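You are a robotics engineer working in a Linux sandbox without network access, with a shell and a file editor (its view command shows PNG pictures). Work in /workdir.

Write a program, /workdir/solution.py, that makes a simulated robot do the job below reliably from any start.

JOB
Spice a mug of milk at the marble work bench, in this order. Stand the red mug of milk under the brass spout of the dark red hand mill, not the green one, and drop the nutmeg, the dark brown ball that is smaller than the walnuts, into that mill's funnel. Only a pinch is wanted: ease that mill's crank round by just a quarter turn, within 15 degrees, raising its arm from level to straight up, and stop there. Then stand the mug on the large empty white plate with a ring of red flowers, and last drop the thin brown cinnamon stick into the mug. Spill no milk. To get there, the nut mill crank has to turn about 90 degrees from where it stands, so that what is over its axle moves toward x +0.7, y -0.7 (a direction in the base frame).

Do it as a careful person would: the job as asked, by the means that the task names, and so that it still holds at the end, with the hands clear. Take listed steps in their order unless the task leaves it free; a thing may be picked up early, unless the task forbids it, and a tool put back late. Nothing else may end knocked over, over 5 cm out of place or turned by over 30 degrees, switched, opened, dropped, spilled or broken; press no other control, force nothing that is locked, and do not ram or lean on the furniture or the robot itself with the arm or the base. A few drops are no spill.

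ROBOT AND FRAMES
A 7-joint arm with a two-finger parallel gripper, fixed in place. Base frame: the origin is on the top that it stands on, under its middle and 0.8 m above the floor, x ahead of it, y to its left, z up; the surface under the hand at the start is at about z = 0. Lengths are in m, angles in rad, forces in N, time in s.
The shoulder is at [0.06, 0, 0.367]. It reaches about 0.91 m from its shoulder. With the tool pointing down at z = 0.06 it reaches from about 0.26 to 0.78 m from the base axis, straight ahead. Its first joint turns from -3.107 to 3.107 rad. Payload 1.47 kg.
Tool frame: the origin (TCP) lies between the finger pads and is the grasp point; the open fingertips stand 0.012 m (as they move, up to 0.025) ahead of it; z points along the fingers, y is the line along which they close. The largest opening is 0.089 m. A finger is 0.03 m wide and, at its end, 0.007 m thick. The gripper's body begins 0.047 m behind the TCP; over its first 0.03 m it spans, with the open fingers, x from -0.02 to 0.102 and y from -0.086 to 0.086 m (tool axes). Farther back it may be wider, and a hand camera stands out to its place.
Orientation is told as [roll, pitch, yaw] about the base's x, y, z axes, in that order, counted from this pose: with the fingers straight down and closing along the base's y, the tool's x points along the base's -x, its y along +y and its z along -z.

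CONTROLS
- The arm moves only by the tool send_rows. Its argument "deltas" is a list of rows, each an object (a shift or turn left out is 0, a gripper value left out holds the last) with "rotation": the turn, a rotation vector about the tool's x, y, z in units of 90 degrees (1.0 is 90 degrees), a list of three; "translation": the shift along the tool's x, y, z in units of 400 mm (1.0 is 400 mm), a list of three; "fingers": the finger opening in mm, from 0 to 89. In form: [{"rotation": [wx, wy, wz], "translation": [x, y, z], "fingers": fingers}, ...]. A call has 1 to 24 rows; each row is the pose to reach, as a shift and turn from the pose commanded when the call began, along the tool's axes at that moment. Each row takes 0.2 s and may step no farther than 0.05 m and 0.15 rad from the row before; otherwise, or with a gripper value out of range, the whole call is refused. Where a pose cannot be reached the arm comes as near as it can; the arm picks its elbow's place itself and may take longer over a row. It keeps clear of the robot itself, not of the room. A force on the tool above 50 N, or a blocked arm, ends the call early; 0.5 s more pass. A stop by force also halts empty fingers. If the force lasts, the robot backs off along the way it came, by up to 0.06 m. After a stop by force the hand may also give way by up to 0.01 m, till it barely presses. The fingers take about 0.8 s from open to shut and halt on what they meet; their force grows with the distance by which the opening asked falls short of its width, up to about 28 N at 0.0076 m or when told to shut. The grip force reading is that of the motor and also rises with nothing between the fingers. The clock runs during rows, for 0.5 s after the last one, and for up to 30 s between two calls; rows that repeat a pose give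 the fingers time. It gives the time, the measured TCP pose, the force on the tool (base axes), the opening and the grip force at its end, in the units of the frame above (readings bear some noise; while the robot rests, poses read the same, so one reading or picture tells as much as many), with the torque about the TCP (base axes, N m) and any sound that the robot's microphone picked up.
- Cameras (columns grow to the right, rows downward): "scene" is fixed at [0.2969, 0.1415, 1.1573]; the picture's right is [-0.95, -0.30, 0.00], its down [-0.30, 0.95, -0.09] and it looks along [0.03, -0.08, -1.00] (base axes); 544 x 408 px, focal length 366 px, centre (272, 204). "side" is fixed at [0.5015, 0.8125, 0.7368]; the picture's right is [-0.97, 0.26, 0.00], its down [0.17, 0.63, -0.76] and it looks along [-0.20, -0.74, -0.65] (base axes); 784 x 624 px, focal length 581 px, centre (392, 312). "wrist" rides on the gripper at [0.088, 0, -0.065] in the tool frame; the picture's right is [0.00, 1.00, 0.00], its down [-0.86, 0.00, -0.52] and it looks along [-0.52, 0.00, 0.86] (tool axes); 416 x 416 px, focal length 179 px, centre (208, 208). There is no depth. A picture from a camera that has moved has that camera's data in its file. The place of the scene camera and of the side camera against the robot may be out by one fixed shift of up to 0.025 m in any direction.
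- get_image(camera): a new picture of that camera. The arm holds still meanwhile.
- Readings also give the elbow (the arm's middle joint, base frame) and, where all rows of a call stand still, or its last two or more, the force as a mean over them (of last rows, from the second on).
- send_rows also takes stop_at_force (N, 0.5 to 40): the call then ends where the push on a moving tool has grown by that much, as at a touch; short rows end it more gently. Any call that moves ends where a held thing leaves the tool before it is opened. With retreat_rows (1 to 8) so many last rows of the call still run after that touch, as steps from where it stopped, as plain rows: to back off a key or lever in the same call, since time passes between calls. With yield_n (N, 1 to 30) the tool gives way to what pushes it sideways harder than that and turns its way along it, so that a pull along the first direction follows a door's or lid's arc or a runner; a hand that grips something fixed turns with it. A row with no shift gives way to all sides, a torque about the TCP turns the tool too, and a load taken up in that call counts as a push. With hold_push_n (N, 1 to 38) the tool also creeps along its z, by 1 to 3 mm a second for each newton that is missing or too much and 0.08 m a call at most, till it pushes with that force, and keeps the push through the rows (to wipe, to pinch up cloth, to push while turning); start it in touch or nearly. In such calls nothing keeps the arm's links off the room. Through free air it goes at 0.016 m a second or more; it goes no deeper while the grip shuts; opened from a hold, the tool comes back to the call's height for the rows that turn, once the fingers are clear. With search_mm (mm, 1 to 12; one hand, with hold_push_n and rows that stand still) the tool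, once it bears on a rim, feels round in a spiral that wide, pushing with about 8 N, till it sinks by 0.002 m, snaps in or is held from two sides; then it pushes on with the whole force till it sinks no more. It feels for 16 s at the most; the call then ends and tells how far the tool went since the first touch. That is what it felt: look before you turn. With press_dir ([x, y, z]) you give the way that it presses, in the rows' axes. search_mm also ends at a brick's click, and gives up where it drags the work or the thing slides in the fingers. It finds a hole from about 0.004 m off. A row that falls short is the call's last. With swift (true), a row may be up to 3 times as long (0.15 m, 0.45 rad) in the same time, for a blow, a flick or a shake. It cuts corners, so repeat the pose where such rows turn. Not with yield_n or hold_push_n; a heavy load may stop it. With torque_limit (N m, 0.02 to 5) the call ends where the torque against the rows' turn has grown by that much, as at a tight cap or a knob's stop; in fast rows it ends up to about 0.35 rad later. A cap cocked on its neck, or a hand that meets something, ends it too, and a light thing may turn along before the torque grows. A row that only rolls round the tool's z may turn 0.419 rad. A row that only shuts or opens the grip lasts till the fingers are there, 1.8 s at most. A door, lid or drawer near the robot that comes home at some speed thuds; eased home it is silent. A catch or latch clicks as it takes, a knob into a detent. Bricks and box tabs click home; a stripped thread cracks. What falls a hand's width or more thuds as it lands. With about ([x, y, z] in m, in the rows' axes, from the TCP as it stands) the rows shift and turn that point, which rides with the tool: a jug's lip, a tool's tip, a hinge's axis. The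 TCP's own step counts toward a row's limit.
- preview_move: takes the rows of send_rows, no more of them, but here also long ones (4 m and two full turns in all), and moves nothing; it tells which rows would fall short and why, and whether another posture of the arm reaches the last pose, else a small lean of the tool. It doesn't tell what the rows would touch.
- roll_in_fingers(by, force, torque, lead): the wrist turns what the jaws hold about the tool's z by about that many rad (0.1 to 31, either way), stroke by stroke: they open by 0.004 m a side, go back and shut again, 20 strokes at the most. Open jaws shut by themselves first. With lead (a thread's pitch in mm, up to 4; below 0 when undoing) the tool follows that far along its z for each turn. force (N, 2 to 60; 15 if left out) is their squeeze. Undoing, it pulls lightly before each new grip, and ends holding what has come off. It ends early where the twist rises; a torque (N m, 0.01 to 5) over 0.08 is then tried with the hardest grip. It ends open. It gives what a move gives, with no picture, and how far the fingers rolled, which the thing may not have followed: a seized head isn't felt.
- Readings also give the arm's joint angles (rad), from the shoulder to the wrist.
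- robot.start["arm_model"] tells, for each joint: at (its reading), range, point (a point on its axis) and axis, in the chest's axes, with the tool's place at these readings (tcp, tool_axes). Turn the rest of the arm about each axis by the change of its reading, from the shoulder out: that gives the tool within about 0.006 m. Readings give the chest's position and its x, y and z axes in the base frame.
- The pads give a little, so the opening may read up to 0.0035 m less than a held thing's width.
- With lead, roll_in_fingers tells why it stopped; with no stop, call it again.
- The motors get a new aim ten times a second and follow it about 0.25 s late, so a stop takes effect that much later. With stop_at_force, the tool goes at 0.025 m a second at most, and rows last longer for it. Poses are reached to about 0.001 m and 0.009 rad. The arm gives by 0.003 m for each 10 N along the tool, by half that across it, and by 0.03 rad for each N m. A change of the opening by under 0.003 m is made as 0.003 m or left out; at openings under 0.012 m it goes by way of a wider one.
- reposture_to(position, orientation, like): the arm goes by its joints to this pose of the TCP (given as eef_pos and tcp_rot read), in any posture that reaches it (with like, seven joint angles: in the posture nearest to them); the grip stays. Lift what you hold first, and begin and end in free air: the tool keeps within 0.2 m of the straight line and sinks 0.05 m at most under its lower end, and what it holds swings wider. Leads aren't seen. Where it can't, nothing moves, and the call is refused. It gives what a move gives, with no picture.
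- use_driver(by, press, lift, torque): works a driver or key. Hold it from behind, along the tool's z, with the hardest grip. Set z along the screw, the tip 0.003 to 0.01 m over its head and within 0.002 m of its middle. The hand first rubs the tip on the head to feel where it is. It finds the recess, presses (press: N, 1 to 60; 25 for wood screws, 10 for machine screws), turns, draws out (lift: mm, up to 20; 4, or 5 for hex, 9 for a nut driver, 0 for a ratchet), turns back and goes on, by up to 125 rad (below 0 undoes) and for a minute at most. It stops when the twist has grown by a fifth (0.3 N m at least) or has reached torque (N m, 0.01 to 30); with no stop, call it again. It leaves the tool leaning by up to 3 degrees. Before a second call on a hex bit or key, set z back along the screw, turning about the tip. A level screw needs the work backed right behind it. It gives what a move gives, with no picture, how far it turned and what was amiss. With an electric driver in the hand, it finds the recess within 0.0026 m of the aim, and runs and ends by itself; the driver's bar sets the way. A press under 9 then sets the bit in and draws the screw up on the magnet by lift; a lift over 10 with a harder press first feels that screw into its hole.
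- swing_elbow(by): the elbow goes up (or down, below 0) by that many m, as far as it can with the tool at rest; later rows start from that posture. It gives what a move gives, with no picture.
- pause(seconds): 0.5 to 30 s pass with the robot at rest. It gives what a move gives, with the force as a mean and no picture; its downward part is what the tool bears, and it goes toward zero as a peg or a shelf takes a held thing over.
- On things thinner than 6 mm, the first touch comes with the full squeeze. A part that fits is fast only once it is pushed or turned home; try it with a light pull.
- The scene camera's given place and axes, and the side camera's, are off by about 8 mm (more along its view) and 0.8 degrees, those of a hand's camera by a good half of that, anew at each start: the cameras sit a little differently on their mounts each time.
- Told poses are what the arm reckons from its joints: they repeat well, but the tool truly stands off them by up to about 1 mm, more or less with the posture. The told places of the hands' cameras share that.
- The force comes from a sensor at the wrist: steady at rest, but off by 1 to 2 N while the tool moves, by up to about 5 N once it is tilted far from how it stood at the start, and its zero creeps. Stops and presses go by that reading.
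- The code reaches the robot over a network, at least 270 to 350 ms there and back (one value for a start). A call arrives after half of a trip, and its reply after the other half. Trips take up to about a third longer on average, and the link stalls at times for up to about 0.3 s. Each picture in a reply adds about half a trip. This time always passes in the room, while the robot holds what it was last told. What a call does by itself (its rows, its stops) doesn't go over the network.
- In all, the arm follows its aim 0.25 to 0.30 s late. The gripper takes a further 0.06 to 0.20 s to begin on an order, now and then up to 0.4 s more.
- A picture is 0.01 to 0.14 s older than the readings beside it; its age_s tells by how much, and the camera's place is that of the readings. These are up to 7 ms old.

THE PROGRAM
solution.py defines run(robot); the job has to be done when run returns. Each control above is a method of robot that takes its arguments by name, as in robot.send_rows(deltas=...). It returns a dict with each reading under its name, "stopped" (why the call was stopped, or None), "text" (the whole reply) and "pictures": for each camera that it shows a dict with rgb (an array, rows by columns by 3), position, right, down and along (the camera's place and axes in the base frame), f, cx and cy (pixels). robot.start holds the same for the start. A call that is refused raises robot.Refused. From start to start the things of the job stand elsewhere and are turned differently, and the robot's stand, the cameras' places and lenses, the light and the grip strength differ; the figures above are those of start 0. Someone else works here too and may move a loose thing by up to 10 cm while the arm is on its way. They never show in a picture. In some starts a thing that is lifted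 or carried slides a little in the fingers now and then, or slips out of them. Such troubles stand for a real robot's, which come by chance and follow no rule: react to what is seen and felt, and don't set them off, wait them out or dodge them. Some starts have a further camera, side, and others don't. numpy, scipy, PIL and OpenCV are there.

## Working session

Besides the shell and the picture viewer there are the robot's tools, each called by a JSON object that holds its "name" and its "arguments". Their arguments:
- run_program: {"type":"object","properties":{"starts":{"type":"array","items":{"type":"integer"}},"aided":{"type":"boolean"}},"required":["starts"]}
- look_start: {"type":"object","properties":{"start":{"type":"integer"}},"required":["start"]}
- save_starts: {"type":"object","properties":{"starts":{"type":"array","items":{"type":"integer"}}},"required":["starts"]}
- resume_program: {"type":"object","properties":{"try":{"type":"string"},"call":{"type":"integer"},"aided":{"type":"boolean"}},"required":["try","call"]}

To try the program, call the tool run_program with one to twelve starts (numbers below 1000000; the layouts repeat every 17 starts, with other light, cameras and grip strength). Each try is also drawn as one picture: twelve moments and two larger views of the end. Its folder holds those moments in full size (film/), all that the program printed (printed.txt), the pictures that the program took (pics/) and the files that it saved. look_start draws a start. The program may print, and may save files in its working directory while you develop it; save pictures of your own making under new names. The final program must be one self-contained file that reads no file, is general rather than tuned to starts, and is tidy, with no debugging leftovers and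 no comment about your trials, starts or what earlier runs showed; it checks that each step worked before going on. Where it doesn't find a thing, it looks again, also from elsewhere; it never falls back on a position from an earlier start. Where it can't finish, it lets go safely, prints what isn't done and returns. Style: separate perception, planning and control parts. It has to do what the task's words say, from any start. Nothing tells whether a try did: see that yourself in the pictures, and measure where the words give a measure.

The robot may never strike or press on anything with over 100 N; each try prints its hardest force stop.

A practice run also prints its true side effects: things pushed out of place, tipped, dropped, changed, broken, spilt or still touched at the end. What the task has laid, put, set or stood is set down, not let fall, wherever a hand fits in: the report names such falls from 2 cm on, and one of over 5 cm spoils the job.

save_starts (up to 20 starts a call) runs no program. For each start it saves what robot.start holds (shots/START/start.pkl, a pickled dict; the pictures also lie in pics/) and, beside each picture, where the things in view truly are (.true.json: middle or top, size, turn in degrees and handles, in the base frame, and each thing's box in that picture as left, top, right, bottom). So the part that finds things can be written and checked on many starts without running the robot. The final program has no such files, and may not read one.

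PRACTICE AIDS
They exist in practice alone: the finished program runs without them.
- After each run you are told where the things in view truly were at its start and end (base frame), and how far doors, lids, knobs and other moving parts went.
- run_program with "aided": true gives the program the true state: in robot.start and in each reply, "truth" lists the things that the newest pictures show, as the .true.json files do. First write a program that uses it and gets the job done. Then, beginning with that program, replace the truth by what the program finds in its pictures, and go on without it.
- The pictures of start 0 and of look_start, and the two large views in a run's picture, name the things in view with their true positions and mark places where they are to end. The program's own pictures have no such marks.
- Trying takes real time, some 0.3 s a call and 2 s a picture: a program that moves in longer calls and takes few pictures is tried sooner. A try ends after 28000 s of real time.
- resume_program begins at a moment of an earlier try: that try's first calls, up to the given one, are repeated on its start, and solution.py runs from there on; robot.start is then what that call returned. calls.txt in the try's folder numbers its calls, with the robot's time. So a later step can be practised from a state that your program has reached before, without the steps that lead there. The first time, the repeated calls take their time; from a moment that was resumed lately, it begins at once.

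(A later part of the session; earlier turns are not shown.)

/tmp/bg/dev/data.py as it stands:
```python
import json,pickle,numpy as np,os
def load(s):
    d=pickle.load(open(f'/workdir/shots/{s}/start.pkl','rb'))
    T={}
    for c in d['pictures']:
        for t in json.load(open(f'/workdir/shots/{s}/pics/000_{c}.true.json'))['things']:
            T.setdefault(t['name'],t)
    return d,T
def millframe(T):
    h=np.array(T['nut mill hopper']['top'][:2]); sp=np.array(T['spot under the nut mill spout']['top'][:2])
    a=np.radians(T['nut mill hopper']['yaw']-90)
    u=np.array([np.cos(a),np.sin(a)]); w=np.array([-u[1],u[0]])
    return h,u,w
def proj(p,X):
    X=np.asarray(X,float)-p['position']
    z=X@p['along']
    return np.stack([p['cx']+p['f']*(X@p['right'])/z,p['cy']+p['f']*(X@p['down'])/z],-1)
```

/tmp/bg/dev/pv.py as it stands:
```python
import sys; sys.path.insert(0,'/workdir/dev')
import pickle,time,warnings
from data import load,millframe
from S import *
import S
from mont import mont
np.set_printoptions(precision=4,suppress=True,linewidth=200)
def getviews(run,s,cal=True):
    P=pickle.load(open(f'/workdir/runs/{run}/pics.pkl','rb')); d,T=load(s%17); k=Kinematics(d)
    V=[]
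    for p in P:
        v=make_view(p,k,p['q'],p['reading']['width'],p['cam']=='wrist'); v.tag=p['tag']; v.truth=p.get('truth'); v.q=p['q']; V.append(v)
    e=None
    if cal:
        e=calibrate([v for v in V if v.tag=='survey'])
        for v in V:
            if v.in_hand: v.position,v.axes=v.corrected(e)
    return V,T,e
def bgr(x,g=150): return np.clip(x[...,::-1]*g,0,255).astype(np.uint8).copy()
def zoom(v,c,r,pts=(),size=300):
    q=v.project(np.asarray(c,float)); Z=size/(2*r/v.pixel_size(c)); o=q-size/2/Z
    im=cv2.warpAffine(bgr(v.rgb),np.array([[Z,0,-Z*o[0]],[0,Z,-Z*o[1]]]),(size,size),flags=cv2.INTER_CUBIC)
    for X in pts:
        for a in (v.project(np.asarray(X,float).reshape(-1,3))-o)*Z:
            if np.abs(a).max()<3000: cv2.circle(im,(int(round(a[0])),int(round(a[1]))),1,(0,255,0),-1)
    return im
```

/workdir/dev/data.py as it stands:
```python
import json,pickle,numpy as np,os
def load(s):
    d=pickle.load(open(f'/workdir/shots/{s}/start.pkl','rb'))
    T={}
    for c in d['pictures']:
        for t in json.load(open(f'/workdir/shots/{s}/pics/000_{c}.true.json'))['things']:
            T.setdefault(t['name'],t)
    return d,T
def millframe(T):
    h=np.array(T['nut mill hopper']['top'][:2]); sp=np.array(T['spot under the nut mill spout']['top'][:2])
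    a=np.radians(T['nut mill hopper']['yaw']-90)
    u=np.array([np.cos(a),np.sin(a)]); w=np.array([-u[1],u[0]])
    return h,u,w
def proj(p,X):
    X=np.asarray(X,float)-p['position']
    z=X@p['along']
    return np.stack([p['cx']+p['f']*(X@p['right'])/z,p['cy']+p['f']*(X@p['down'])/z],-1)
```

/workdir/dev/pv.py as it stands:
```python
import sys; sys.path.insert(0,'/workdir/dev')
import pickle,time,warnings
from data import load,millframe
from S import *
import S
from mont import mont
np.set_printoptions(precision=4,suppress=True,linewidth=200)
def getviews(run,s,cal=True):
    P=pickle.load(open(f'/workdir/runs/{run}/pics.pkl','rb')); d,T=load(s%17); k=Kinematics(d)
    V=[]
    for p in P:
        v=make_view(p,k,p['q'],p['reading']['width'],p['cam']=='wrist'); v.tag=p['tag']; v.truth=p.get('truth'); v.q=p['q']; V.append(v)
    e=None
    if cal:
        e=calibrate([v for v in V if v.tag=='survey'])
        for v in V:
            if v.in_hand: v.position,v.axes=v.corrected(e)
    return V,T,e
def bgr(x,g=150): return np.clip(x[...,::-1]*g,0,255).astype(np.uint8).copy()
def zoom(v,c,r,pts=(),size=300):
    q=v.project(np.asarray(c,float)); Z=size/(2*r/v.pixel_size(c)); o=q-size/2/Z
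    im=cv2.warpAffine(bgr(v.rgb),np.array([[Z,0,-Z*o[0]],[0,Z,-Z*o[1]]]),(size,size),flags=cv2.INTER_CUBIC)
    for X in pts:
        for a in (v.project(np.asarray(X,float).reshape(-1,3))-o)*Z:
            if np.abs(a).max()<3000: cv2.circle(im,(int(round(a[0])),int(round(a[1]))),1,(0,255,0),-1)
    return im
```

{"name": "run_program", "arguments": {"starts": [36,53,52,55,62,40,42,43,50,51]}}

```text
start 36: the program ran to its end; ended at 407 s after 250 calls; force stops 0; side effects: enamel mug tipped; spilled 119 ml or g; bean caddy was pushed out of place; something was spilt; picture: runs/011_start36/film.png
truly, at the start (base frame, m): enamel mug middle [-0.207, 0.028, 0.038], turned 34.0 degrees; spot under the nut mill spout top [0.315, -0.1, 0.0], turned -90.0 degrees; nutmeg middle [-0.18, -0.229, 0.009], turned 131.0 degrees; nut mill hopper top [0.42, -0.1, 0.23], turned -90.0 degrees; nut mill crank middle [0.357, -0.212, 0.19], turned to -0.0 degrees (shut 0.0, open 360.0); dessert plate middle [-0.193, 0.293, 0.011], turned -68.0 degrees; cinnamon stick middle [-0.176, -0.412, 0.005], turned 147.0 degrees; tea glass middle [0.431, -0.087, 0.712], turned -35.0 degrees; tea glass middle [0.434, -0.178, 0.712], turned -13.0 degrees; tea glass middle [0.432, -0.269, 0.712], turned -69.0 degrees; nutcracker lever middle [0.401, 0.07, 0.235], turned to -75.0 degrees (shut -75.0, open 11.0)
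truly, at the end (base frame, m): enamel mug middle [0.26, -0.161, 0.029], turned -68.0 degrees; spot under the nut mill spout top [0.315, -0.1, 0.0], turned -90.0 degrees; nutmeg middle [-0.18, -0.229, 0.009], turned 131.0 degrees; nut mill hopper top [0.42, -0.1, 0.23], turned -90.0 degrees; nut mill crank middle [0.357, -0.212, 0.19], turned to -0.0 degrees (shut 0.0, open 360.0); dessert plate middle [-0.193, 0.293, 0.011], turned -68.0 degrees; cinnamon stick middle [-0.176, -0.412, 0.005], turned 147.0 degrees; coffee bean tin middle [0.116, -0.246, 0.043], turned -66.0 degrees; soup spoon middle [0.04, -0.31, 0.003], turned 0.0 degrees; grounds cup middle [0.315, -0.38, 0.018], turned -90.0 degrees; garlic clove middle [-0.09, -0.15, 0.011], turned -90.0 degrees; coffee cup middle [0.018, -0.457, 0.033], turned -134.0 degrees; coffee saucer middle [0.025, -0.45, 0.008], turned -88.0 degrees; nutcracker lever middle [0.401, 0.07, 0.235], turned to -75.0 degrees (shut -75.0, open 11.0); ground coffee tin middle [0.18, -0.55, 0.043], turned -90.0 degrees; coffee mill crank middle [0.42, -0.481, 0.263], turned to 90.0 degrees (shut 0.0, open 360.0)
truly, parts that move: nut mill crank turns from 0 (shut) to 360 (open) degrees: -0 at the start, -0 to -0 on the way, -0 at the end; nutcracker lever turns from -75 (shut) to 11 (open) degrees: -75 at the start, -75 to -75 on the way, -75 at the end; coffee mill crank turns from 0 (shut) to 360 (open) degrees: 90 at the start, 90 to 90 on the way, 90 at the end; coffee machine start button slides from 0 (shut) to 2 (open) mm: -0 at the start, -0 to -0 on the way, -0 at the end
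Trouble: the arm did not get through (None).
Trouble in drawing back: the arm did not get through (None).
Trouble: no free way to take the mug.
Trouble: no free way to take the mug.
Trouble: no free way to take the mug.
Trouble: the mug is nowhere to be seen.
Trouble: no free way to take the mug.
Not done: stand the mug under the spout; drop the nutmeg into the funnel; turn the crank by a quarter turn; stand the mug on the plate; drop the cinnamon stick into the mug; leave the mug standing on the plate.
sags [0, 0, 0, 2, 4, 4, 4, 4, 0, -2, 0, 0, 0, 0, 0, 0, 0, 0, 0, 6, 4, 0, 0, 0, 0, 0, 6, 6, 6, 6, 6, 6, 6, 6, 6, 6, 6, 6, 6, 6, 4, 6, 6, 6, 4, 6, 0, 0, 0, 0]
wall 2262 calls 250 pics 97

start 53: the program ran to its end; ended at 67 s after 38 calls; force stops 0; side effects: none; picture: runs/011_start53/film.png
truly, at the start (base frame, m): enamel mug middle [-0.207, 0.028, 0.038], turned 34.0 degrees; spot under the nut mill spout top [0.315, -0.1, 0.0], turned -90.0 degrees; nutmeg middle [-0.18, -0.229, 0.009], turned 131.0 degrees; nut mill hopper top [0.42, -0.1, 0.23], turned -90.0 degrees; nut mill crank middle [0.357, -0.212, 0.19], turned to -0.0 degrees (shut 0.0, open 360.0); dessert plate middle [-0.193, 0.293, 0.011], turned -68.0 degrees; cinnamon stick middle [-0.177, -0.412, 0.005], turned 147.0 degrees; tea glass middle [0.431, -0.087, 0.712], turned -35.0 degrees; nutcracker lever middle [0.401, 0.07, 0.235], turned to -75.0 degrees (shut -75.0, open 11.0); tea glass middle [0.434, -0.178, 0.712], turned -13.0 degrees; tea glass middle [0.513, -0.18, 0.712], turned -7.0 degrees; tea glass middle [0.432, -0.269, 0.712], turned -69.0 degrees
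truly, at the end (base frame, m): enamel mug middle [-0.207, 0.028, 0.038], turned 34.0 degrees; spot under the nut mill spout top [0.315, -0.1, 0.0], turned -90.0 degrees; nutmeg middle [-0.18, -0.229, 0.009], turned 131.0 degrees; nut mill hopper top [0.42, -0.1, 0.23], turned -90.0 degrees; nut mill crank middle [0.357, -0.212, 0.19], turned to -0.0 degrees (shut 0.0, open 360.0); dessert plate middle [-0.193, 0.293, 0.011], turned -68.0 degrees; cinnamon stick middle [-0.177, -0.412, 0.005], turned 147.0 degrees; garlic clove middle [-0.09, -0.15, 0.011], turned -90.0 degrees; rock salt lump middle [0.05, 0.315, 0.012], turned -90.0 degrees; rock salt lump middle [0.037, 0.338, 0.012], turned 150.0 degrees; salt saucer middle [0.05, 0.33, 0.008], turned -91.0 degrees; rock salt lump middle [0.063, 0.337, 0.012], turned 30.0 degrees
truly, parts that move: nut mill crank turns from 0 (shut) to 360 (open) degrees: -0 at the start, -0 to -0 on the way, -0 at the end; nutcracker lever turns from -75 (shut) to 11 (open) degrees: -75 at the start, -75 to -75 on the way, -75 at the end; coffee mill crank turns from 0 (shut) to 360 (open) degrees: 90 at the start, 90 to 90 on the way, 90 at the end; coffee machine start button slides from 0 (shut) to 2 (open) mm: -0 at the start, -0 to -0 on the way, -0 at the end
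Trouble: no free way to take the mug.
Trouble: no free way to take the mug.
Trouble: no free way to take the mug.
Trouble: no free way to take the mug.
Trouble: no free way to take the mug.
Trouble: no free way to take the mug.
Not done: stand the mug under the spout; drop the nutmeg into the funnel; turn the crank by a quarter turn; stand the mug on the plate; drop the cinnamon stick into the mug; leave the mug standing on the plate.
sags []
wall 139 calls 38 pics 13

start 52: the program ran to its end; ended at 266 s after 156 calls; force stops 0; side effects: none; picture: runs/011_start52/film.png
truly, at the start (base frame, m): enamel mug middle [0.411, 0.142, 0.038], turned -153.0 degrees; spot under the nut mill spout top [0.576, -0.152, 0.0], turned -135.0 degrees; nutmeg middle [0.385, -0.028, 0.009], turned 130.0 degrees; nut mill hopper top [0.651, -0.226, 0.23], turned -135.0 degrees; nut mill crank middle [0.527, -0.261, 0.19], turned to -0.0 degrees (shut 0.0, open 360.0); dessert plate middle [0.346, 0.35, 0.011], turned 74.0 degrees; cinnamon stick middle [0.418, 0.023, 0.005], turned -114.0 degrees; coffee mill crank middle [0.381, -0.496, 0.263], turned to 90.0 degrees (shut 0.0, open 360.0)
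truly, at the end (base frame, m): enamel mug middle [0.36, 0.348, 0.044], turned -5.0 degrees; spot under the nut mill spout top [0.576, -0.152, 0.0], turned -135.0 degrees; nutmeg middle [9.123, -26.879, -100.799], turned -169.0 degrees; nut mill hopper top [0.651, -0.226, 0.23], turned -135.0 degrees; nut mill crank middle [0.57, -0.304, 0.253], turned to 88.0 degrees (shut 0.0, open 360.0); dessert plate middle [0.346, 0.35, 0.011], turned 74.0 degrees; cinnamon stick middle [0.344, 0.35, 0.022], turned -52.0 degrees; bench cloth middle [0.577, 0.228, 0.001], its own corners [[0.574, 0.34, 0.001], [0.467, 0.22, 0.001], [0.47, 0.214, 0.002], [0.574, 0.337, 0.003]], 56% lying open; garlic clove middle [0.255, 0.099, 0.011], turned -135.0 degrees; rock salt lump middle [0.682, 0.329, 0.012], turned -135.0 degrees; rock salt lump middle [0.689, 0.354, 0.012], turned 105.0 degrees; salt saucer middle [0.693, 0.339, 0.008], turned -136.0 degrees; rock salt lump middle [0.707, 0.336, 0.012], turned -15.0 degrees
truly, parts that move: nut mill crank turns from 0 (shut) to 360 (open) degrees: -0 at the start, -0.4 to 88 on the way, 88 at the end; coffee mill crank turns from 0 (shut) to 360 (open) degrees: 90 at the start, 90 to 90 on the way, 90 at the end; nutcracker lever turns from -75 (shut) to 11 (open) degrees: -75 at the start, -75 to -75 on the way, -75 at the end
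The job is done.
sags [2, 0, 2, 2, 2, 2, 2, 2, 2, 2, 6, 4, 6, 2, 2, 2, 2, 2, 0, 2, 0, 2, 0, 2, 2, 2, 2, 2, 2, 2, 2, 2, 2, 2]
wall 1167 calls 156 pics 59

start 55: the program ran to its end; ended at 302 s after 183 calls; force stops 0; side effects: none; picture: runs/011_start55/film.png
truly, at the start (base frame, m): enamel mug middle [0.261, 0.238, 0.038], turned -179.0 degrees; spot under the nut mill spout top [0.612, -0.117, 0.0], turned -135.0 degrees; nutmeg middle [0.195, 0.026, 0.009], turned 103.0 degrees; nut mill hopper top [0.686, -0.191, 0.23], turned -135.0 degrees; nut mill crank middle [0.563, -0.226, 0.19], turned to -0.0 degrees (shut 0.0, open 360.0); dessert plate middle [0.51, 0.542, 0.011], turned -153.0 degrees; cinnamon stick middle [0.357, 0.12, 0.005], turned 43.0 degrees
truly, at the end (base frame, m): enamel mug middle [0.52, 0.536, 0.044], turned -21.0 degrees; spot under the nut mill spout top [0.612, -0.117, 0.0], turned -135.0 degrees; nutmeg middle [9.167, -26.838, -100.794], turned 19.0 degrees; nut mill hopper top [0.686, -0.191, 0.23], turned -135.0 degrees; nut mill crank middle [0.606, -0.269, 0.253], turned to 89.1 degrees (shut 0.0, open 360.0); dessert plate middle [0.51, 0.542, 0.011], turned -153.0 degrees; cinnamon stick middle [0.501, 0.547, 0.024], turned 60.0 degrees; rock salt lump middle [0.724, 0.389, 0.012], turned 105.0 degrees; rock salt lump middle [0.718, 0.364, 0.012], turned -135.0 degrees; salt saucer middle [0.728, 0.375, 0.008], turned -136.0 degrees; rock salt lump middle [0.743, 0.371, 0.012], turned -15.0 degrees; bench cloth middle [0.612, 0.264, 0.001], its own corners [[0.609, 0.376, 0.001], [0.503, 0.255, 0.001], [0.505, 0.25, 0.002], [0.609, 0.372, 0.003]], 56% lying open
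truly, parts that move: nut mill crank turns from 0 (shut) to 360 (open) degrees: -0 at the start, -0 to 89.1 on the way, 89.1 at the end; nutcracker lever turns from -75 (shut) to 11 (open) degrees: -75 at the start, -75 to -75 on the way, -75 at the end; coffee mill crank turns from 0 (shut) to 360 (open) degrees: 90 at the start, 90 to 90 on the way, 90 at the end
The job is done.
sags [0, 0, 2, 4, 2, 0, 2, 2, 4, 0, 2, 4, 2, 2, 4, 6, 6, 0, 4, 4, -2, 2, 0, -2, -2, -2, 2, 2, -2, -2, -2, -2, 2, -2, 4, 2, 2, 2, 0, -2, -2, -2]
wall 1444 calls 183 pics 72

start 62: the program ran to its end; ended at 270 s after 164 calls; force stops 0; side effects: none; picture: runs/011_start62/film.png
truly, at the start (base frame, m): enamel mug middle [0.436, 0.1, 0.038], turned -91.0 degrees; spot under the nut mill spout top [0.612, -0.117, 0.0], turned -135.0 degrees; nutmeg middle [0.293, -0.023, 0.009], turned -57.0 degrees; nut mill hopper top [0.686, -0.191, 0.23], turned -135.0 degrees; nut mill crank middle [0.563, -0.226, 0.19], turned to -0.0 degrees (shut 0.0, open 360.0); dessert plate middle [0.583, 0.564, 0.011], turned 132.0 degrees; cinnamon stick middle [0.353, 0.239, 0.005], turned -15.0 degrees; tea glass middle [0.703, -0.19, 0.712], turned -80.0 degrees
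truly, at the end (base frame, m): enamel mug middle [0.593, 0.568, 0.044], turned 33.0 degrees; spot under the nut mill spout top [0.612, -0.117, 0.0], turned -135.0 degrees; nutmeg middle [9.158, -26.839, -100.795], turned -48.0 degrees; nut mill hopper top [0.686, -0.191, 0.23], turned -135.0 degrees; nut mill crank middle [0.608, -0.271, 0.253], turned to 91.2 degrees (shut 0.0, open 360.0); dessert plate middle [0.583, 0.564, 0.011], turned 132.0 degrees; cinnamon stick middle [0.58, 0.565, 0.023], turned 26.0 degrees; rock salt lump middle [0.724, 0.389, 0.012], turned 105.0 degrees; rock salt lump middle [0.718, 0.364, 0.012], turned -135.0 degrees; salt saucer middle [0.728, 0.375, 0.008], turned -136.0 degrees; rock salt lump middle [0.743, 0.371, 0.012], turned -15.0 degrees; bench cloth middle [0.612, 0.264, 0.001], its own corners [[0.609, 0.376, 0.001], [0.503, 0.255, 0.001], [0.505, 0.25, 0.002], [0.609, 0.372, 0.003]], 56% lying open; brass mortar middle [0.841, 0.29, 0.039], turned -135.0 degrees
truly, parts that move: nut mill crank turns from 0 (shut) to 360 (open) degrees: -0 at the start, -0 to 91.2 on the way, 91.2 at the end; nutcracker lever turns from -75 (shut) to 11 (open) degrees: -75 at the start, -75 to -75 on the way, -75 at the end; coffee mill crank turns from 0 (shut) to 360 (open) degrees: 90 at the start, 90 to 90 on the way, 90 at the end; coffee machine start button slides from 0 (shut) to 2 (open) mm: -0 at the start, -0 to -0 on the way, -0 at the end
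The job is done.
sags [-2, -2, -2, -2, -2, -2, 0, -2, 0, -2, -2, -2, 6, -2, 6, -2, 2, 4, 4, 2, -2, 4, -2, 4, -2, -2, 4, 4, 4, 4, -2, 2, 2, -2, -2, -2]
wall 1409 calls 164 pics 61

start 40: the program ran to its end; ended at 612 s after 330 calls; force stops 0; side effects: none; picture: runs/011_start40/film.png
truly, at the start (base frame, m): enamel mug middle [0.401, -0.092, 0.038], turned -124.0 degrees; spot under the nut mill spout top [0.576, 0.082, 0.0], turned -45.0 degrees; nutmeg middle [0.421, -0.381, 0.009], turned 119.0 degrees; nut mill hopper top [0.65, 0.156, 0.23], turned -45.0 degrees; nut mill crank middle [0.685, 0.033, 0.19], turned to -0.0 degrees (shut 0.0, open 360.0); dessert plate middle [0.165, -0.175, 0.011], turned 51.0 degrees; cinnamon stick middle [0.31, -0.329, 0.005], turned -117.0 degrees; tea glass middle [0.649, 0.173, 0.712], turned 10.0 degrees; tea glass middle [0.589, 0.238, 0.712], turned 32.0 degrees; tea glass middle [0.716, 0.11, 0.712], turned 32.0 degrees; tea glass middle [0.779, 0.045, 0.712], turned -24.0 degrees; tea glass middle [0.708, 0.228, 0.712], turned -17.0 degrees; tea glass middle [0.773, 0.166, 0.712], turned 38.0 degrees
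truly, at the end (base frame, m): enamel mug middle [0.181, -0.194, 0.044], turned -42.0 degrees; spot under the nut mill spout top [0.576, 0.082, 0.0], turned -45.0 degrees; nutmeg middle [27.3, 8.637, -100.798], turned -94.0 degrees; nut mill hopper top [0.65, 0.156, 0.23], turned -45.0 degrees; nut mill crank middle [0.727, 0.075, 0.252], turned to 87.1 degrees (shut 0.0, open 360.0); dessert plate middle [0.165, -0.175, 0.011], turned 51.0 degrees; cinnamon stick middle [0.168, -0.18, 0.025], turned 142.0 degrees; garlic clove middle [0.325, -0.24, 0.011], turned -45.0 degrees; bench cloth middle [0.196, 0.082, 0.001], its own corners [[0.084, 0.079, 0.001], [0.204, -0.027, 0.001], [0.21, -0.025, 0.002], [0.088, 0.079, 0.003]], 56% lying open; soup spoon middle [0.53, -0.261, 0.003], turned 45.0 degrees; rock salt lump middle [0.095, 0.187, 0.012], turned -45.0 degrees; rock salt lump middle [0.07, 0.194, 0.012], turned -165.0 degrees; salt saucer middle [0.085, 0.198, 0.008], turned -46.0 degrees
truly, parts that move: nut mill crank turns from 0 (shut) to 360 (open) degrees: -0 at the start, -0.3 to 87.1 on the way, 87.1 at the end; nutcracker lever turns from -75 (shut) to 11 (open) degrees: -75 at the start, -75 to -75 on the way, -75 at the end; coffee mill crank turns from 0 (shut) to 360 (open) degrees: 90 at the start, 90 to 90 on the way, 90 at the end
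Trouble: the crank's arm is not where it was seen.
Trouble: the crank's arm is not where it was seen.
Trouble: the crank's arm is not where it was seen.
Trouble: the crank's arm is not where it was seen.
Trouble: the crank's arm is not where it was seen.
Trouble: the mug is not where it was seen.
Trouble: the mug is not where it was seen.
Trouble: the mug is not where it was seen.
The job is done.
sags [2, 2, 2, 2, 2, 2, 2, 2, 2, 2, 4, 4, 4, 4, 4, 4, 2, 4, 4, 4, 4, 4, 4, 4, 2, 4, 2, 2, 2]
wall 2389 calls 330 pics 127

start 42: the program ran to its end; ended at 274 s after 159 calls; force stops 0; side effects: none; picture: runs/011_start42/film.png
truly, at the start (base frame, m): enamel mug middle [0.484, 0.083, 0.038], turned -90.0 degrees; spot under the nut mill spout top [0.576, -0.152, 0.0], turned -135.0 degrees; nutmeg middle [0.319, 0.258, 0.009], turned 111.0 degrees; nut mill hopper top [0.651, -0.226, 0.23], turned -135.0 degrees; nut mill crank middle [0.527, -0.261, 0.19], turned to -0.0 degrees (shut 0.0, open 360.0); dessert plate middle [0.443, 0.424, 0.011], turned 101.0 degrees; cinnamon stick middle [0.277, 0.212, 0.005], turned -107.0 degrees
truly, at the end (base frame, m): enamel mug middle [0.452, 0.416, 0.044], turned -43.0 degrees; spot under the nut mill spout top [0.576, -0.152, 0.0], turned -135.0 degrees; nutmeg middle [9.132, -26.872, -100.806], turned 45.0 degrees; nut mill hopper top [0.651, -0.226, 0.23], turned -135.0 degrees; nut mill crank middle [0.571, -0.304, 0.253], turned to 88.7 degrees (shut 0.0, open 360.0); dessert plate middle [0.443, 0.424, 0.011], turned 101.0 degrees; cinnamon stick middle [0.444, 0.426, 0.026], turned -109.0 degrees; bench cloth middle [0.577, 0.228, 0.001], its own corners [[0.574, 0.341, 0.001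], [0.467, 0.22, 0.001], [0.47, 0.214, 0.002], [0.574, 0.337, 0.003]], 56% lying open; rock salt lump middle [0.689, 0.354, 0.012], turned 105.0 degrees; rock salt lump middle [0.682, 0.329, 0.012], turned -135.0 degrees; salt saucer middle [0.693, 0.34, 0.008], turned -136.0 degrees; rock salt lump middle [0.707, 0.336, 0.012], turned -15.0 degrees; garlic clove middle [0.255, 0.099, 0.011], turned -135.0 degrees; brass mortar middle [0.806, 0.255, 0.039], turned -135.0 degrees; walnut middle [0.733, 0.139, 0.025], turned -50.0 degrees
truly, parts that move: nut mill crank turns from 0 (shut) to 360 (open) degrees: -0 at the start, -0.7 to 88.7 on the way, 88.7 at the end; nutcracker lever turns from -75 (shut) to 11 (open) degrees: -75 at the start, -75 to -75 on the way, -75 at the end; coffee mill crank turns from 0 (shut) to 360 (open) degrees: 90 at the start, 90 to 90 on the way, 90 at the end; coffee machine start button slides from 0 (shut) to 2 (open) mm: -0 at the start, -0 to -0 on the way, -0 at the end
The job is done.
sags [2, 2, 2, 2, 2, 2, 2, 2, 2, 2, 2, 2, 2, 2, 2, 2, 2, 2, 2, 2, 2, 2, 2, 2, 2, 2, 2, 2, 2, 2, 2, 2]
wall 1376 calls 159 pics 57

start 43: the program ran to its end; ended at 289 s after 165 calls; force stops 0; side effects: none; picture: runs/011_start43/film.png
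truly, at the start (base frame, m): enamel mug middle [0.375, 0.188, 0.038], turned -140.0 degrees; spot under the nut mill spout top [0.612, -0.117, 0.0], turned -135.0 degrees; nutmeg middle [0.357, -0.027, 0.009], turned -35.0 degrees; nut mill hopper top [0.686, -0.191, 0.23], turned -135.0 degrees; nut mill crank middle [0.563, -0.226, 0.19], turned to -0.0 degrees (shut 0.0, open 360.0); dessert plate middle [0.518, 0.497, 0.011], turned 97.0 degrees; cinnamon stick middle [0.213, 0.195, 0.005], turned 14.0 degrees
truly, at the end (base frame, m): enamel mug middle [0.534, 0.495, 0.044], turned -5.0 degrees; spot under the nut mill spout top [0.612, -0.117, 0.0], turned -135.0 degrees; nutmeg middle [9.163, -26.83, -100.795], turned -13.0 degrees; nut mill hopper top [0.686, -0.191, 0.23], turned -135.0 degrees; nut mill crank middle [0.607, -0.27, 0.253], turned to 90.7 degrees (shut 0.0, open 360.0); dessert plate middle [0.518, 0.497, 0.011], turned 98.0 degrees; cinnamon stick middle [0.521, 0.5, 0.025], turned -7.0 degrees; rock salt lump middle [0.724, 0.389, 0.012], turned 105.0 degrees; rock salt lump middle [0.718, 0.364, 0.012], turned -135.0 degrees; salt saucer middle [0.728, 0.375, 0.008], turned -136.0 degrees; bench cloth middle [0.612, 0.263, 0.001], its own corners [[0.61, 0.376, 0.001], [0.503, 0.255, 0.001], [0.505, 0.25, 0.002], [0.609, 0.372, 0.003]], 56% lying open; rock salt lump middle [0.743, 0.371, 0.012], turned -15.0 degrees; brass mortar middle [0.841, 0.29, 0.039], turned -135.0 degrees
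truly, parts that move: nut mill crank turns from 0 (shut) to 360 (open) degrees: -0 at the start, -0 to 90.7 on the way, 90.7 at the end; nutcracker lever turns from -75 (shut) to 11 (open) degrees: -75 at the start, -75 to -75 on the way, -75 at the end; coffee mill crank turns from 0 (shut) to 360 (open) degrees: 90 at the start, 90 to 90 on the way, 90 at the end
The job is done.
sags [2, 0, 2, 0, 4, 4, 4, 4, 2, 2, 4, 2, 2, 6, 4, 4, 2, 2, 4, 2, 2, 4, 2, 4, 2, 2, 4, 4, 4, 4, 4, 4, 4, 4, 4, 2, 4]
wall 1036 calls 165 pics 62

start 50: the program ran to its end; ended at 294 s after 168 calls; force stops 0; side effects: none; picture: runs/011_start50/film.png
truly, at the start (base frame, m): enamel mug middle [0.289, 0.017, 0.038], turned 167.0 degrees; spot under the nut mill spout top [0.3, -0.515, 0.0], turned 180.0 degrees; nutmeg middle [0.296, -0.097, 0.009], turned -23.0 degrees; nut mill hopper top [0.3, -0.62, 0.23], turned 180.0 degrees; nut mill crank middle [0.188, -0.558, 0.19], turned to -0.0 degrees (shut 0.0, open 360.0); dessert plate middle [0.52, -0.022, 0.011], turned 23.0 degrees; cinnamon stick middle [0.178, -0.106, 0.005], turned -53.0 degrees
truly, at the end (base frame, m): enamel mug middle [0.532, -0.023, 0.044], turned -7.0 degrees; spot under the nut mill spout top [0.3, -0.515, 0.0], turned 180.0 degrees; nutmeg middle [-12.563, -25.451, -100.794], turned -37.0 degrees; nut mill hopper top [0.3, -0.62, 0.23], turned 180.0 degrees; nut mill crank middle [0.188, -0.621, 0.253], turned to 90.9 degrees (shut 0.0, open 360.0); dessert plate middle [0.52, -0.022, 0.011], turned 23.0 degrees; cinnamon stick middle [0.519, -0.02, 0.022], turned 40.0 degrees; bench cloth middle [0.569, -0.247, 0.001], its own corners [[0.647, -0.166, 0.001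], [0.486, -0.175, 0.001], [0.484, -0.181, 0.002], [0.644, -0.168, 0.003]], 56% lying open; garlic clove middle [0.25, -0.11, 0.011], turned 180.0 degrees; rock salt lump middle [0.715, -0.25, 0.012], turned 180.0 degrees; rock salt lump middle [0.737, -0.237, 0.012], turned 60.0 degrees; salt saucer middle [0.73, -0.25, 0.008], turned 179.0 degrees; rock salt lump middle [0.737, -0.263, 0.012], turned -60.0 degrees; walnut middle [0.616, -0.421, 0.025], turned -95.0 degrees
truly, parts that move: nut mill crank turns from 0 (shut) to 360 (open) degrees: -0 at the start, -0 to 90.9 on the way, 90.9 at the end; nutcracker lever turns from -75 (shut) to 11 (open) degrees: -75 at the start, -75 to -75 on the way, -75 at the end; coffee mill crank turns from 0 (shut) to 360 (open) degrees: 90 at the start, 90 to 90 on the way, 90 at the end; coffee machine start button slides from 0 (shut) to 2 (open) mm: -0 at the start, -0 to -0 on the way, -0 at the end
The job is done.
sags [2, 2, 2, 2, 2, 2, 2, 2, 2, 2, 2, 2, 2, 2, 2, 2, 2, 2, 2, 2, 4, 2, 2, 2, 2, 2, 2, 2, 2, 2, 2, 2, 2, 2, 2, 2, 2, 2]
wall 1239 calls 168 pics 63

start 51: the program ran to its end; ended at 268 s after 155 calls; force stops 0; side effects: none; picture: runs/011_start51/film.png
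truly, at the start (base frame, m): enamel mug middle [0.447, 0.094, 0.038], turned 28.0 degrees; spot under the nut mill spout top [0.576, -0.152, 0.0], turned -135.0 degrees; nutmeg middle [0.231, 0.21, 0.009], turned -155.0 degrees; nut mill hopper top [0.651, -0.226, 0.23], turned -135.0 degrees; nut mill crank middle [0.527, -0.261, 0.19], turned to -0.0 degrees (shut 0.0, open 360.0); dessert plate middle [0.354, 0.316, 0.011], turned -169.0 degrees; cinnamon stick middle [0.217, -0.005, 0.005], turned 2.0 degrees; coffee mill crank middle [0.381, -0.496, 0.263], turned to 90.0 degrees (shut 0.0, open 360.0)
truly, at the end (base frame, m): enamel mug middle [0.348, 0.303, 0.044], turned -116.0 degrees; spot under the nut mill spout top [0.576, -0.152, 0.0], turned -135.0 degrees; nutmeg middle [9.128, -26.874, -100.793], turned 160.0 degrees; nut mill hopper top [0.651, -0.226, 0.23], turned -135.0 degrees; nut mill crank middle [0.571, -0.305, 0.253], turned to 89.2 degrees (shut 0.0, open 360.0); dessert plate middle [0.354, 0.316, 0.011], turned -169.0 degrees; cinnamon stick middle [0.359, 0.316, 0.026], turned 73.0 degrees; garlic clove middle [0.255, 0.099, 0.011], turned -135.0 degrees; bench cloth middle [0.577, 0.228, 0.001], its own corners [[0.574, 0.341, 0.001], [0.467, 0.22, 0.001], [0.47, 0.214, 0.002], [0.574, 0.337, 0.003]], 56% lying open; rock salt lump middle [0.682, 0.329, 0.012], turned -135.0 degrees; rock salt lump middle [0.689, 0.354, 0.012], turned 105.0 degrees; salt saucer middle [0.693, 0.34, 0.008], turned -136.0 degrees; rock salt lump middle [0.707, 0.336, 0.012], turned -15.0 degrees
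truly, parts that move: nut mill crank turns from 0 (shut) to 360 (open) degrees: -0 at the start, -0 to 89.2 on the way, 89.2 at the end; coffee mill crank turns from 0 (shut) to 360 (open) degrees: 90 at the start, 90 to 90 on the way, 90 at the end; nutcracker lever turns from -75 (shut) to 11 (open) degrees: -75 at the start, -75 to -75 on the way, -75 at the end
The job is done.
sags [0, 0, 0, 0, 0, 0, 0, 0, 0, 0, 0, 2, 0, 0, 0, 0, 0, 0, 0, 0, 0, 0, 0, 0, 0, 0, 0, 0, 0, 0, 0, 2]
wall 1309 calls 155 pics 57
```

```bash
cd /workdir; cat dev/lv.py; python3 dev/lv.py 011_start40 2>&1 | cut -c1-190 | sed -n 75,200p
```

```text
import sys; sys.path.insert(0,'/workdir/dev')
import pickle,glob,time
from S import *
import S
from mont import mont
from data import millframe
from pv import bgr,zoom
np.set_printoptions(precision=3,suppress=True,linewidth=220)
def getlog(run):
    L=pickle.load(open(glob.glob(f'/workdir/runs/{run}/log.pkl')[0],'rb')); L['k']=Kinematics(L['start']); return L
def view(L,i,cal=True):
    p=L['pics'][i]; v=make_view(p['picture'],L['k'],p['q'],p['width'],True,p['load'])
    if cal: v.position,v.axes=v.corrected(L['error'])
    c=L['calls'][p['call']]; v.tag='<'.join(w for w in c['where'] if w not in('f','picture','see','attempt','run','_run','<module>','_run_code','_run_module_as_main'))[:60]; v.q=p['q']; v.things=p['things']
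    v.truth={t['name']:t for t in c['reply'].get('truth') or []}; return v
def true_thing(T,n):
    t=T[n]; p=np.array(t['centre']); y=np.radians(t['yaw'])
    if 'mug' in n: p=p-0.015*heading(y); p[2]=t['foot_top_z'][0]
    return Thing(p,y)
def trace(L,a=0,b=999,full=False):
    for i,c in enumerate(L['calls']):
        if not a<=i<b: continue
        w='<'.join(w for w in c['where'] if w not in('f','_call','_rows','attempt','run','_run','try_to_go','go','reposture','<module>','_run_code','_run_module_as_main'))[:44]
        if 'refused' in c: print(i,w,'REFUSED',c['refused'][:40],np.array(c['args'].get('like',0)),np.array(c['args'].get('position',0))); continue
        r=c['reply']
        if c['name']=='get_image': print(i,w,'PIC'); continue
        x=f"{i} {w} t{r['t']:.0f} p{np.array(r['eef_pos'])} w{r['width']*1000:.1f} g{r['grasp_force']:.0f} F{np.array(r['ft_force']).round(1)}"
        if c['name']=='reposture_to' or full: x+=f" q{np.array(r['joint angles']).round(2)}"
        if c['name']=='reposture_to': x+=f" dq{np.abs(np.array(r['joint angles'])-c['args']['like']).max():.2f}"
        print(x,r['stopped'] or '',*[l for l in r['text'].split('\n') if 'sound' in l or 'short' in l])
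def sheet(L,idx,out='/workdir/v/m.png',cols=4,size=416):
    ims=[]
    for i in idx:
        v=view(L,i); im=bgr(v.rgb*(0.6+0.4*v.seen[...,None])); im=cv2.resize(im,(size,size)); cv2.putText(im,f'{i} {v.tag}',(3,14),0,0.42,(0,255,0),1); ims.append(im)
    if out: mont(ims,out,cols)
    return ims
if __name__=='__main__':
    L=getlog(sys.argv[1]); trace(L,*map(int,sys.argv[2:4]))
74 turn_crank t161 p[ 0.626 -0.056  0.234] w88.9 g0 F[-1.6  0.   0.4] q[-0.09  0.37 -0.31  2.13  1.61  1.03 -0.8 ] dq0.02 
75 read_crank<turn_crank PIC
76 look_at<read_crank<turn_crank t165 p[ 0.679 -0.054  0.405] w88.9 g0 F[-0.4  0.  -0.1] q[ 0.11  0.56 -0.42  1.1   0.38  1.52  1.57] dq0.01 
77 look_at<read_crank<turn_crank PIC
78 grip<recover t167 p[ 0.679 -0.054  0.405] w88.9 g0 F[-0.5 -0.1  0. ] 
79 look_at<locate<known<mug_to_mill<turn_crank t168 p[ 0.629 -0.248  0.383] w88.9 g0 F[-0.2 -1.1  0. ] q[ 0.06  0.53 -0.63  1.28  0.22  1.34  1.61] dq0.02 
80 look_at<locate<known<mug_to_mill<turn_crank t171 p[0.531 0.014 0.155] w88.9 g0 F[-0.8 -0.3  0.1] q[ 0.41  0.28 -0.4   2.29  0.46  0.56  1.72] dq0.03 
81 look_at<locate<known<mug_to_mill<turn_crank PIC
82 turn_crank t176 p[ 0.626 -0.057  0.234] w88.9 g0 F[-1.8  0.1  0.4] q[ 0.15  0.42 -0.58  2.13  1.67  1.12 -0.79] dq0.04 
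83 read_crank<turn_crank PIC
84 look_at<read_crank<turn_crank t180 p[ 0.679 -0.053  0.406] w88.9 g0 F[-0.3  0.2  0.2] q[ 0.25  0.61 -0.66  1.09  0.52  1.56  1.5 ] dq0.03 
85 look_at<read_crank<turn_crank PIC
86 turn_crank t184 p[ 0.626 -0.057  0.234] w88.9 g0 F[-1.7  0.   0.6] q[ 0.27  0.45 -0.72  2.13  1.71  1.18 -0.78] dq0.02 
87 read_crank<turn_crank PIC
88 look_at<read_crank<turn_crank t189 p[ 0.679 -0.053  0.406] w88.9 g0 F[-0.8 -0.5 -0.1] q[ 0.31  0.64 -0.79  1.09  0.59  1.59  1.46] dq0.02 
89 look_at<read_crank<turn_crank PIC
90 turn_crank t193 p[ 0.627 -0.056  0.238] w88.9 g0 F[-1.9  0.5  0.8] q[ 0.12  0.39 -0.54  2.12  1.64  1.09 -0.77] dq0.02 
91 read_crank<turn_crank PIC
92 look_at<read_crank<turn_crank t198 p[ 0.679 -0.054  0.406] w88.9 g0 F[-0.3  0.1  0.2] q[ 0.27  0.62 -0.7   1.08  0.54  1.58  1.49] dq0.01 
93 look_at<read_crank<turn_crank PIC
94 grip<recover t199 p[ 0.679 -0.054  0.406] w88.9 g0 F[-0.3  0.2  0.2] 
95 look_at<locate<known<mug_to_mill<turn_crank t201 p[ 0.587 -0.013  0.257] w88.9 g0 F[-0.7 -0.2  0.3] q[ 0.52  0.42 -0.79  1.85  0.71  1.2   1.86] dq0.01 
96 look_at<locate<known<mug_to_mill<turn_crank t203 p[0.532 0.013 0.155] w88.9 g0 F[-0.3 -0.1 -0.3] q[ 0.65  0.33 -0.66  2.27  0.61  0.61  1.62] dq0.02 
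97 look_at<locate<known<mug_to_mill<turn_crank PIC
98 turn_crank t208 p[ 0.626 -0.056  0.235] w88.9 g0 F[-1.9  0.   0.9] q[ 0.37  0.49 -0.84  2.13  1.74  1.23 -0.78] dq0.05 
99 read_crank<turn_crank PIC
100 look_at<read_crank<turn_crank t212 p[ 0.679 -0.054  0.406] w88.9 g0 F[-0.4  0.2  0.4] q[ 0.35  0.67 -0.88  1.08  0.66  1.61  1.45] dq0.01 
101 look_at<read_crank<turn_crank PIC
102 turn_crank t217 p[ 0.625 -0.056  0.234] w88.9 g0 F[-1.6  0.   0.4] q[ 0.14  0.41 -0.57  2.13  1.67  1.12 -0.8 ] dq0.01 
103 read_crank<turn_crank PIC
104 look_at<read_crank<turn_crank t221 p[ 0.679 -0.053  0.406] w88.9 g0 F[-0.3  0.3  0.1] q[ 0.25  0.61 -0.67  1.09  0.52  1.57  1.5 ] dq0.02 
105 look_at<read_crank<turn_crank PIC
106 turn_crank t226 p[ 0.626 -0.057  0.235] w88.9 g0 F[-1.8 -0.2  0.8] q[-0.02  0.38 -0.39  2.13  1.63  1.05 -0.79] dq0.02 
107 read_crank<turn_crank PIC
108 look_at<read_crank<turn_crank t230 p[ 0.679 -0.054  0.406] w88.9 g0 F[-0.4 -0.3  0.3] q[ 0.16  0.57 -0.5   1.1   0.42  1.54  1.55] dq0.01 
109 look_at<read_crank<turn_crank PIC
110 grip<recover t232 p[ 0.679 -0.054  0.406] w88.9 g0 F[-0.2 -0.1  0.2] 
111 look_at<locate<known<mug_to_mill<turn_crank t235 p[0.532 0.014 0.195] w88.9 g0 F[-0.1 -0.1  0.2] q[ 0.49  0.19 -0.51  2.28  0.38  0.66  1.79] dq0.01 
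112 look_at<locate<known<mug_to_mill<turn_crank t236 p[0.532 0.013 0.155] w88.9 g0 F[-0.3  0.   0.1] q[ 0.46  0.29 -0.46  2.28  0.5   0.58  1.69] dq0.01 
113 look_at<locate<known<mug_to_mill<turn_crank PIC
114 turn_crank t241 p[ 0.626 -0.057  0.234] w88.9 g0 F[-2.4  0.2  0.3] q[-0.17  0.36 -0.22  2.13  1.6   1.   -0.8 ] dq0.02 
115 read_crank<turn_crank PIC
116 look_at<read_crank<turn_crank t245 p[ 0.679 -0.054  0.406] w88.9 g0 F[-0.1  0.  -0.1] q[ 0.07  0.56 -0.35  1.09  0.34  1.52  1.59] dq0.01 
117 look_at<read_crank<turn_crank PIC
118 turn_crank t250 p[ 0.626 -0.056  0.234] w88.9 g0 F[-1.6  0.3  0.7] q[-0.04  0.38 -0.36  2.13  1.63  1.04 -0.8 ] dq0.04 
119 read_crank<turn_crank PIC
120 look_at<read_crank<turn_crank t254 p[ 0.679 -0.054  0.406] w88.9 g0 F[-0.7  0.2  0.3] q[ 0.14  0.57 -0.47  1.09  0.4   1.53  1.55] dq0.01 
121 look_at<read_crank<turn_crank PIC
122 turn_crank t259 p[ 0.626 -0.056  0.239] w88.9 g0 F[-1.6  0.4  0.7] q[ 0.32  0.46 -0.78  2.13  1.7   1.18 -0.76] dq0.00 
123 read_crank<turn_crank PIC
124 look_at<read_crank<turn_crank t263 p[ 0.679 -0.054  0.406] w88.9 g0 F[-0.3  0.3  0.5] q[ 0.33  0.65 -0.83  1.09  0.62  1.6   1.46] dq0.02 
125 look_at<read_crank<turn_crank PIC
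126 grip<recover t265 p[ 0.679 -0.054  0.406] w88.9 g0 F[-0.3  0.4  0.5] 
127 look_at<locate<known<mug_to_mill<turn_crank t268 p[0.532 0.014 0.195] w88.9 g0 F[-0.4  0.1  0. ] q[ 0.66  0.21 -0.68  2.27  0.44  0.67  1.74] dq0.02 
128 look_at<locate<known<mug_to_mill<turn_crank t269 p[0.532 0.013 0.155] w88.9 g0 F[-0.3  0.1  0.3] q[ 0.61  0.32 -0.61  2.27  0.58  0.6   1.64] dq0.03 
129 look_at<locate<known<mug_to_mill<turn_crank PIC
130 turn_crank t274 p[ 0.626 -0.056  0.238] w88.9 g0 F[-1.7  0.3  0.7] q[ 0.2   0.41 -0.63  2.13  1.66  1.12 -0.76] dq0.07 
131 read_crank<turn_crank PIC
132 look_at<read_crank<turn_crank t278 p[ 0.679 -0.055  0.406] w88.9 g0 F[ 0.  -0.2  0.3] q[ 0.32  0.65 -0.8   1.08  0.6   1.6   1.46] dq0.07 
133 look_at<read_crank<turn_crank PIC
134 turn_crank t283 p[ 0.626 -0.056  0.235] w88.9 g0 F[-1.5 -0.1  0.7] q[ 0.11  0.4  -0.53  2.13  1.66  1.1  -0.78] dq0.01 
135 read_crank<turn_crank PIC
136 look_at<read_crank<turn_crank t287 p[ 0.679 -0.054  0.406] w88.9 g0 F[-0.4  0.3  0.1] q[ 0.24  0.6  -0.65  1.09  0.51  1.56  1.5 ] dq0.01 
137 look_at<read_crank<turn_crank PIC
138 turn_crank t292 p[ 0.626 -0.056  0.239] w88.9 g0 F[-1.8  0.6  0.8] q[ 0.32  0.45 -0.76  2.13  1.7   1.18 -0.76] dq0.01 
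139 read_crank<turn_crank PIC
140 look_at<read_crank<turn_crank t296 p[ 0.679 -0.054  0.406] w88.9 g0 F[-0.4 -0.2  0.6] q[ 0.33  0.65 -0.82  1.08  0.62  1.6   1.46] dq0.02 
141 look_at<read_crank<turn_crank PIC
142 grip<recover t298 p[ 0.679 -0.054  0.406] w88.9 g0 F[-0.6 -0.2  0.5] 
143 look_at<locate<known<mug_to_mill<turn_crank t300 p[ 0.715 -0.091  0.352] w88.9 g0 F[-0.9 -0.1  0.3] q[ 0.64  0.44 -0.9   1.78  0.67  0.61  1.69] dq0.01 
144 look_at<locate<known<mug_to_mill<turn_crank t303 p[0.532 0.013 0.155] w88.9 g0 F[ 0.  -0.2  0.2] q[ 0.74  0.36 -0.75  2.26  0.67  0.64  1.58] dq0.04 
145 look_at<locate<known<mug_to_mill<turn_crank PIC
146 turn_crank t308 p[ 0.626 -0.056  0.239] w88.9 g0 F[-2.  -0.1  0.7] q[ 0.35  0.46 -0.8   2.13  1.71  1.19 -0.75] dq0.07 
147 read_crank<turn_crank PIC
148 look_at<read_crank<turn_crank t312 p[ 0.678 -0.053  0.406] w88.9 g0 F[-0.2  0.   0. ] q[ 0.34  0.67 -0.86  1.08  0.64  1.61  1.45] dq0.00 
149 look_at<read_crank<turn_crank PIC
150 look_at<read_crank<turn_crank t315 p[ 0.632 -0.016  0.405] w88.9 g0 F[-0.5 -0.3  0. ] q[ 0.56  0.27 -0.73  1.58  0.29  1.24  2.4 ] dq0.01 
151 look_at<read_crank<turn_crank PIC
152 turn_crank t320 p[ 0.631 -0.132  0.603] w88.9 g0 F[-0.6 -0.1  0. ] q[-0.7   0.15  0.5   1.24  0.01  1.32 -0.39] dq0.10 
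153 turn_crank t324 p[ 0.661 -0.021  0.194] w88.9 g0 F[-1.4  0.2  0.1] q[-1.24  0.97  1.12  2.07 -0.56  0.27 -2.33] dq0.02 
154 read_crank<turn_crank PIC
155 turn_crank t326 p[ 0.633 -0.05   0.25 ] w88.9 g0 F[-1.7  0.1  0.3] q[-1.5   0.97  1.32  2.2  -0.32  0.29 -2.58] dq0.03 
156 read_crank<turn_crank PIC
157 move<follow<turn_crank t329 p[ 0.649 -0.033  0.232] w50.2 g0 F[-1.4  0.2  0.6] 
158 feel<turn_crank t333 p[ 0.679 -0.003  0.195] w50.2 g0 F[-1.7  0.3  0.6] 
159 grip<turn_crank t334 p[ 0.679 -0.003  0.196] w22.4 g28 F[-1.   0.7  1.1] 
160 move<follow<turn_crank t340 p[0.739 0.056 0.281] w22.4 g28 F[-7.8 -3.6 -0.1] 
161 grip<turn_crank t342 p[0.74  0.056 0.281] w49.8 g0 F[-1.2  0.2  0. ] 
162 move<follow<turn_crank t345 p[0.71  0.028 0.354] w49.8 g0 F[-1.3 -0.1  0.2] 
163 grip<turn_crank t346 p[0.71  0.028 0.354] w88.9 g0 F[-1.5  0.   0.1] 
164 read_crank<turn_crank PIC
165 look_at<locate<known<mug_to_plate t351 p[ 0.201 -0.243  0.155] w88.9 g0 F[ 0.1 -0.1  0.3] q[-1.29 -0.17  0.26  2.77  0.07  0.7  -0.05] dq0.02 
166 look_at<locate<known<mug_to_plate PIC
167 take_mug<mug_to_plate t355 p[ 0.472 -0.08   0.147] w88.9 g0 F[-1.   0.2  0.5] q[-0.92  0.27  0.52  2.39  0.72  0.7   0.54] dq0.02 
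168 take_mug<mug_to_plate t357 p[0.543 0.018 0.124] w88.9 g0 F[-1.4  0.3  0.5] q[-0.74  0.5   0.56  2.26  1.09  0.58  0.78] dq0.03 
169 take_mug<mug_to_plate PIC
170 look_at<locate<known<mug_with_handle<take_mu t359 p[0.542 0.018 0.164] w88.9 g0 F[-1.4  0.1  0.4] q[-0.76  0.37  0.57  2.29  1.06  0.66  0.86] dq0.01 
171 look_at<locate<known<mug_with_handle<take_mu t362 p[0.551 0.004 0.155] w88.9 g0 F[-0.1  0.3  0.4] q[-0.39  0.34  0.35  2.19  0.06  0.6   1.73] dq0.04 
172 look_at<locate<known<mug_with_handle<take_mu PIC
173 look_at<locate<known<mug_with_handle<take_mu t364 p[0.552 0.006 0.251] w88.9 g0 F[ 0.1 -0.3 -0.3] q[-0.24  0.18  0.29  2.05 -0.17  0.95  1.99] dq0.04 
174 look_at<locate<known<mug_with_handle<take_mu PIC
175 look_at<locate<known<mug_with_handle<take_mu t369 p[0.422 0.018 0.268] w88.9 g0 F[ 0.7 -0.1  0. ] q[-0.18  0.03  0.48  2.2  -0.41  1.36 -0.72] dq0.09 
176 look_at<locate<known<mug_with_handle<take_mu t372 p[0.506 0.119 0.25 ] w88.9 g0 F[-0.2  0.1 -0.4] q[ 0.16  0.11  0.07  2.13  0.07  0.97 -2.42] dq0.05 
177 look_at<locate<known<mug_with_handle<take_mu PIC
178 look_at<locate<known<mug_with_handle<take_mu t374 p[0.467 0.058 0.262] w88.9 g0 F[-0.4  0.1  0.4] q[ 0.02  0.09 -0.02  2.11  0.29  1.23 -2.5 ] dq0.01 
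179 look_at<locate<known<mug_with_handle<take_mu PIC
180 look_at<locate<known<mug_with_handle<take_mu t376 p[ 0.566 -0.043  0.251] w88.9 g0 F[-0.2 -0.1  0. ] q[-0.03  0.26 -0.09  1.92  0.09  1.03 -2.52] dq0.01 
181 look_at<locate<known<mug_with_handle<take_mu PIC
182 look_at<locate<known<mug_with_handle<take_mu t380 p[ 0.329 -0.039  0.263] w88.9 g0 F[-0.1  0.2  0.3] q[ 0.11 -0.34 -0.39  2.53  0.08  1.26 -2.63] dq0.00 
183 look_at<locate<known<mug_with_handle<take_mu PIC
184 take_mug<mug_to_plate t386 p[0.542 0.019 0.164] w88.9 g0 F[-1.7  0.2  0.6] q[ 0.19  0.35 -0.43  2.27  1.33  0.93  0.74] dq0.04 
185 take_mug<mug_to_plate t388 p[0.542 0.02  0.124] w88.9 g0 F[-1.5  0.4  0.4] q[ 0.16  0.46 -0.39  2.24  1.43  0.93  0.64] dq0.04 
186 take_mug<mug_to_plate PIC
187 look_at<locate<known<mug_with_handle<take_mu t390 p[0.542 0.02  0.164] w88.9 g0 F[-1.   0.2  0.8] q[ 0.18  0.34 -0.42  2.27  1.33  0.93  0.74] dq0.01 
188 look_at<locate<known<mug_with_handle<take_mu t392 p[0.57  0.004 0.156] w88.9 g0 F[-0.3 -0.1  0. ] q[ 0.43  0.44 -0.5   2.05  0.53  0.78  1.15] dq0.00 
189 look_at<locate<known<mug_with_handle<take_mu PIC
190 take_mug<mug_to_plate t396 p[0.544 0.018 0.164] w88.9 g0 F[-0.8  0.   0.3] q[ 0.22  0.36 -0.47  2.26  1.34  0.95  0.74] dq0.03 
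191 take_mug<mug_to_plate t397 p[0.544 0.017 0.124] w88.9 g0 F[-1.4  0.1  0.4] q[ 0.19  0.48 -0.43  2.23  1.43  0.95  0.64] dq0.04 
192 take_mug<mug_to_plate PIC
193 look_at<locate<known<mug_with_handle<take_mu t399 p[0.543 0.018 0.163] w88.9 g0 F[-1.5  0.3  0.6] q[ 0.22  0.35 -0.46  2.26  1.34  0.94  0.74] dq0.01 
194 look_at<locate<known<mug_with_handle<take_mu t401 p[0.572 0.001 0.155] w88.9 g0 F[-0.5  0.1  0.4] q[ 0.44  0.46 -0.52  2.04  0.55  0.79  1.12] dq0.00 
195 look_at<locate<known<mug_with_handle<take_mu PIC
196 take_mug<mug_to_plate t404 p[0.545 0.017 0.164] w88.9 g0 F[-1.4  0.1  0.5] q[ 0.3   0.37 -0.55  2.26  1.36  0.97  0.74] dq0.04 
197 take_mug<mug_to_plate t406 p[0.545 0.018 0.125] w88.9 g0 F[-1.2  0.3  0.3] q[ 0.26  0.49 -0.5   2.23  1.45  0.98  0.64] dq0.04 
198 take_mug<mug_to_plate PIC
199 move<follow<recover t409 p[ 0.521 -0.034  0.181] w88.9 g0 F[-1.4  0.3  0.3] 
```

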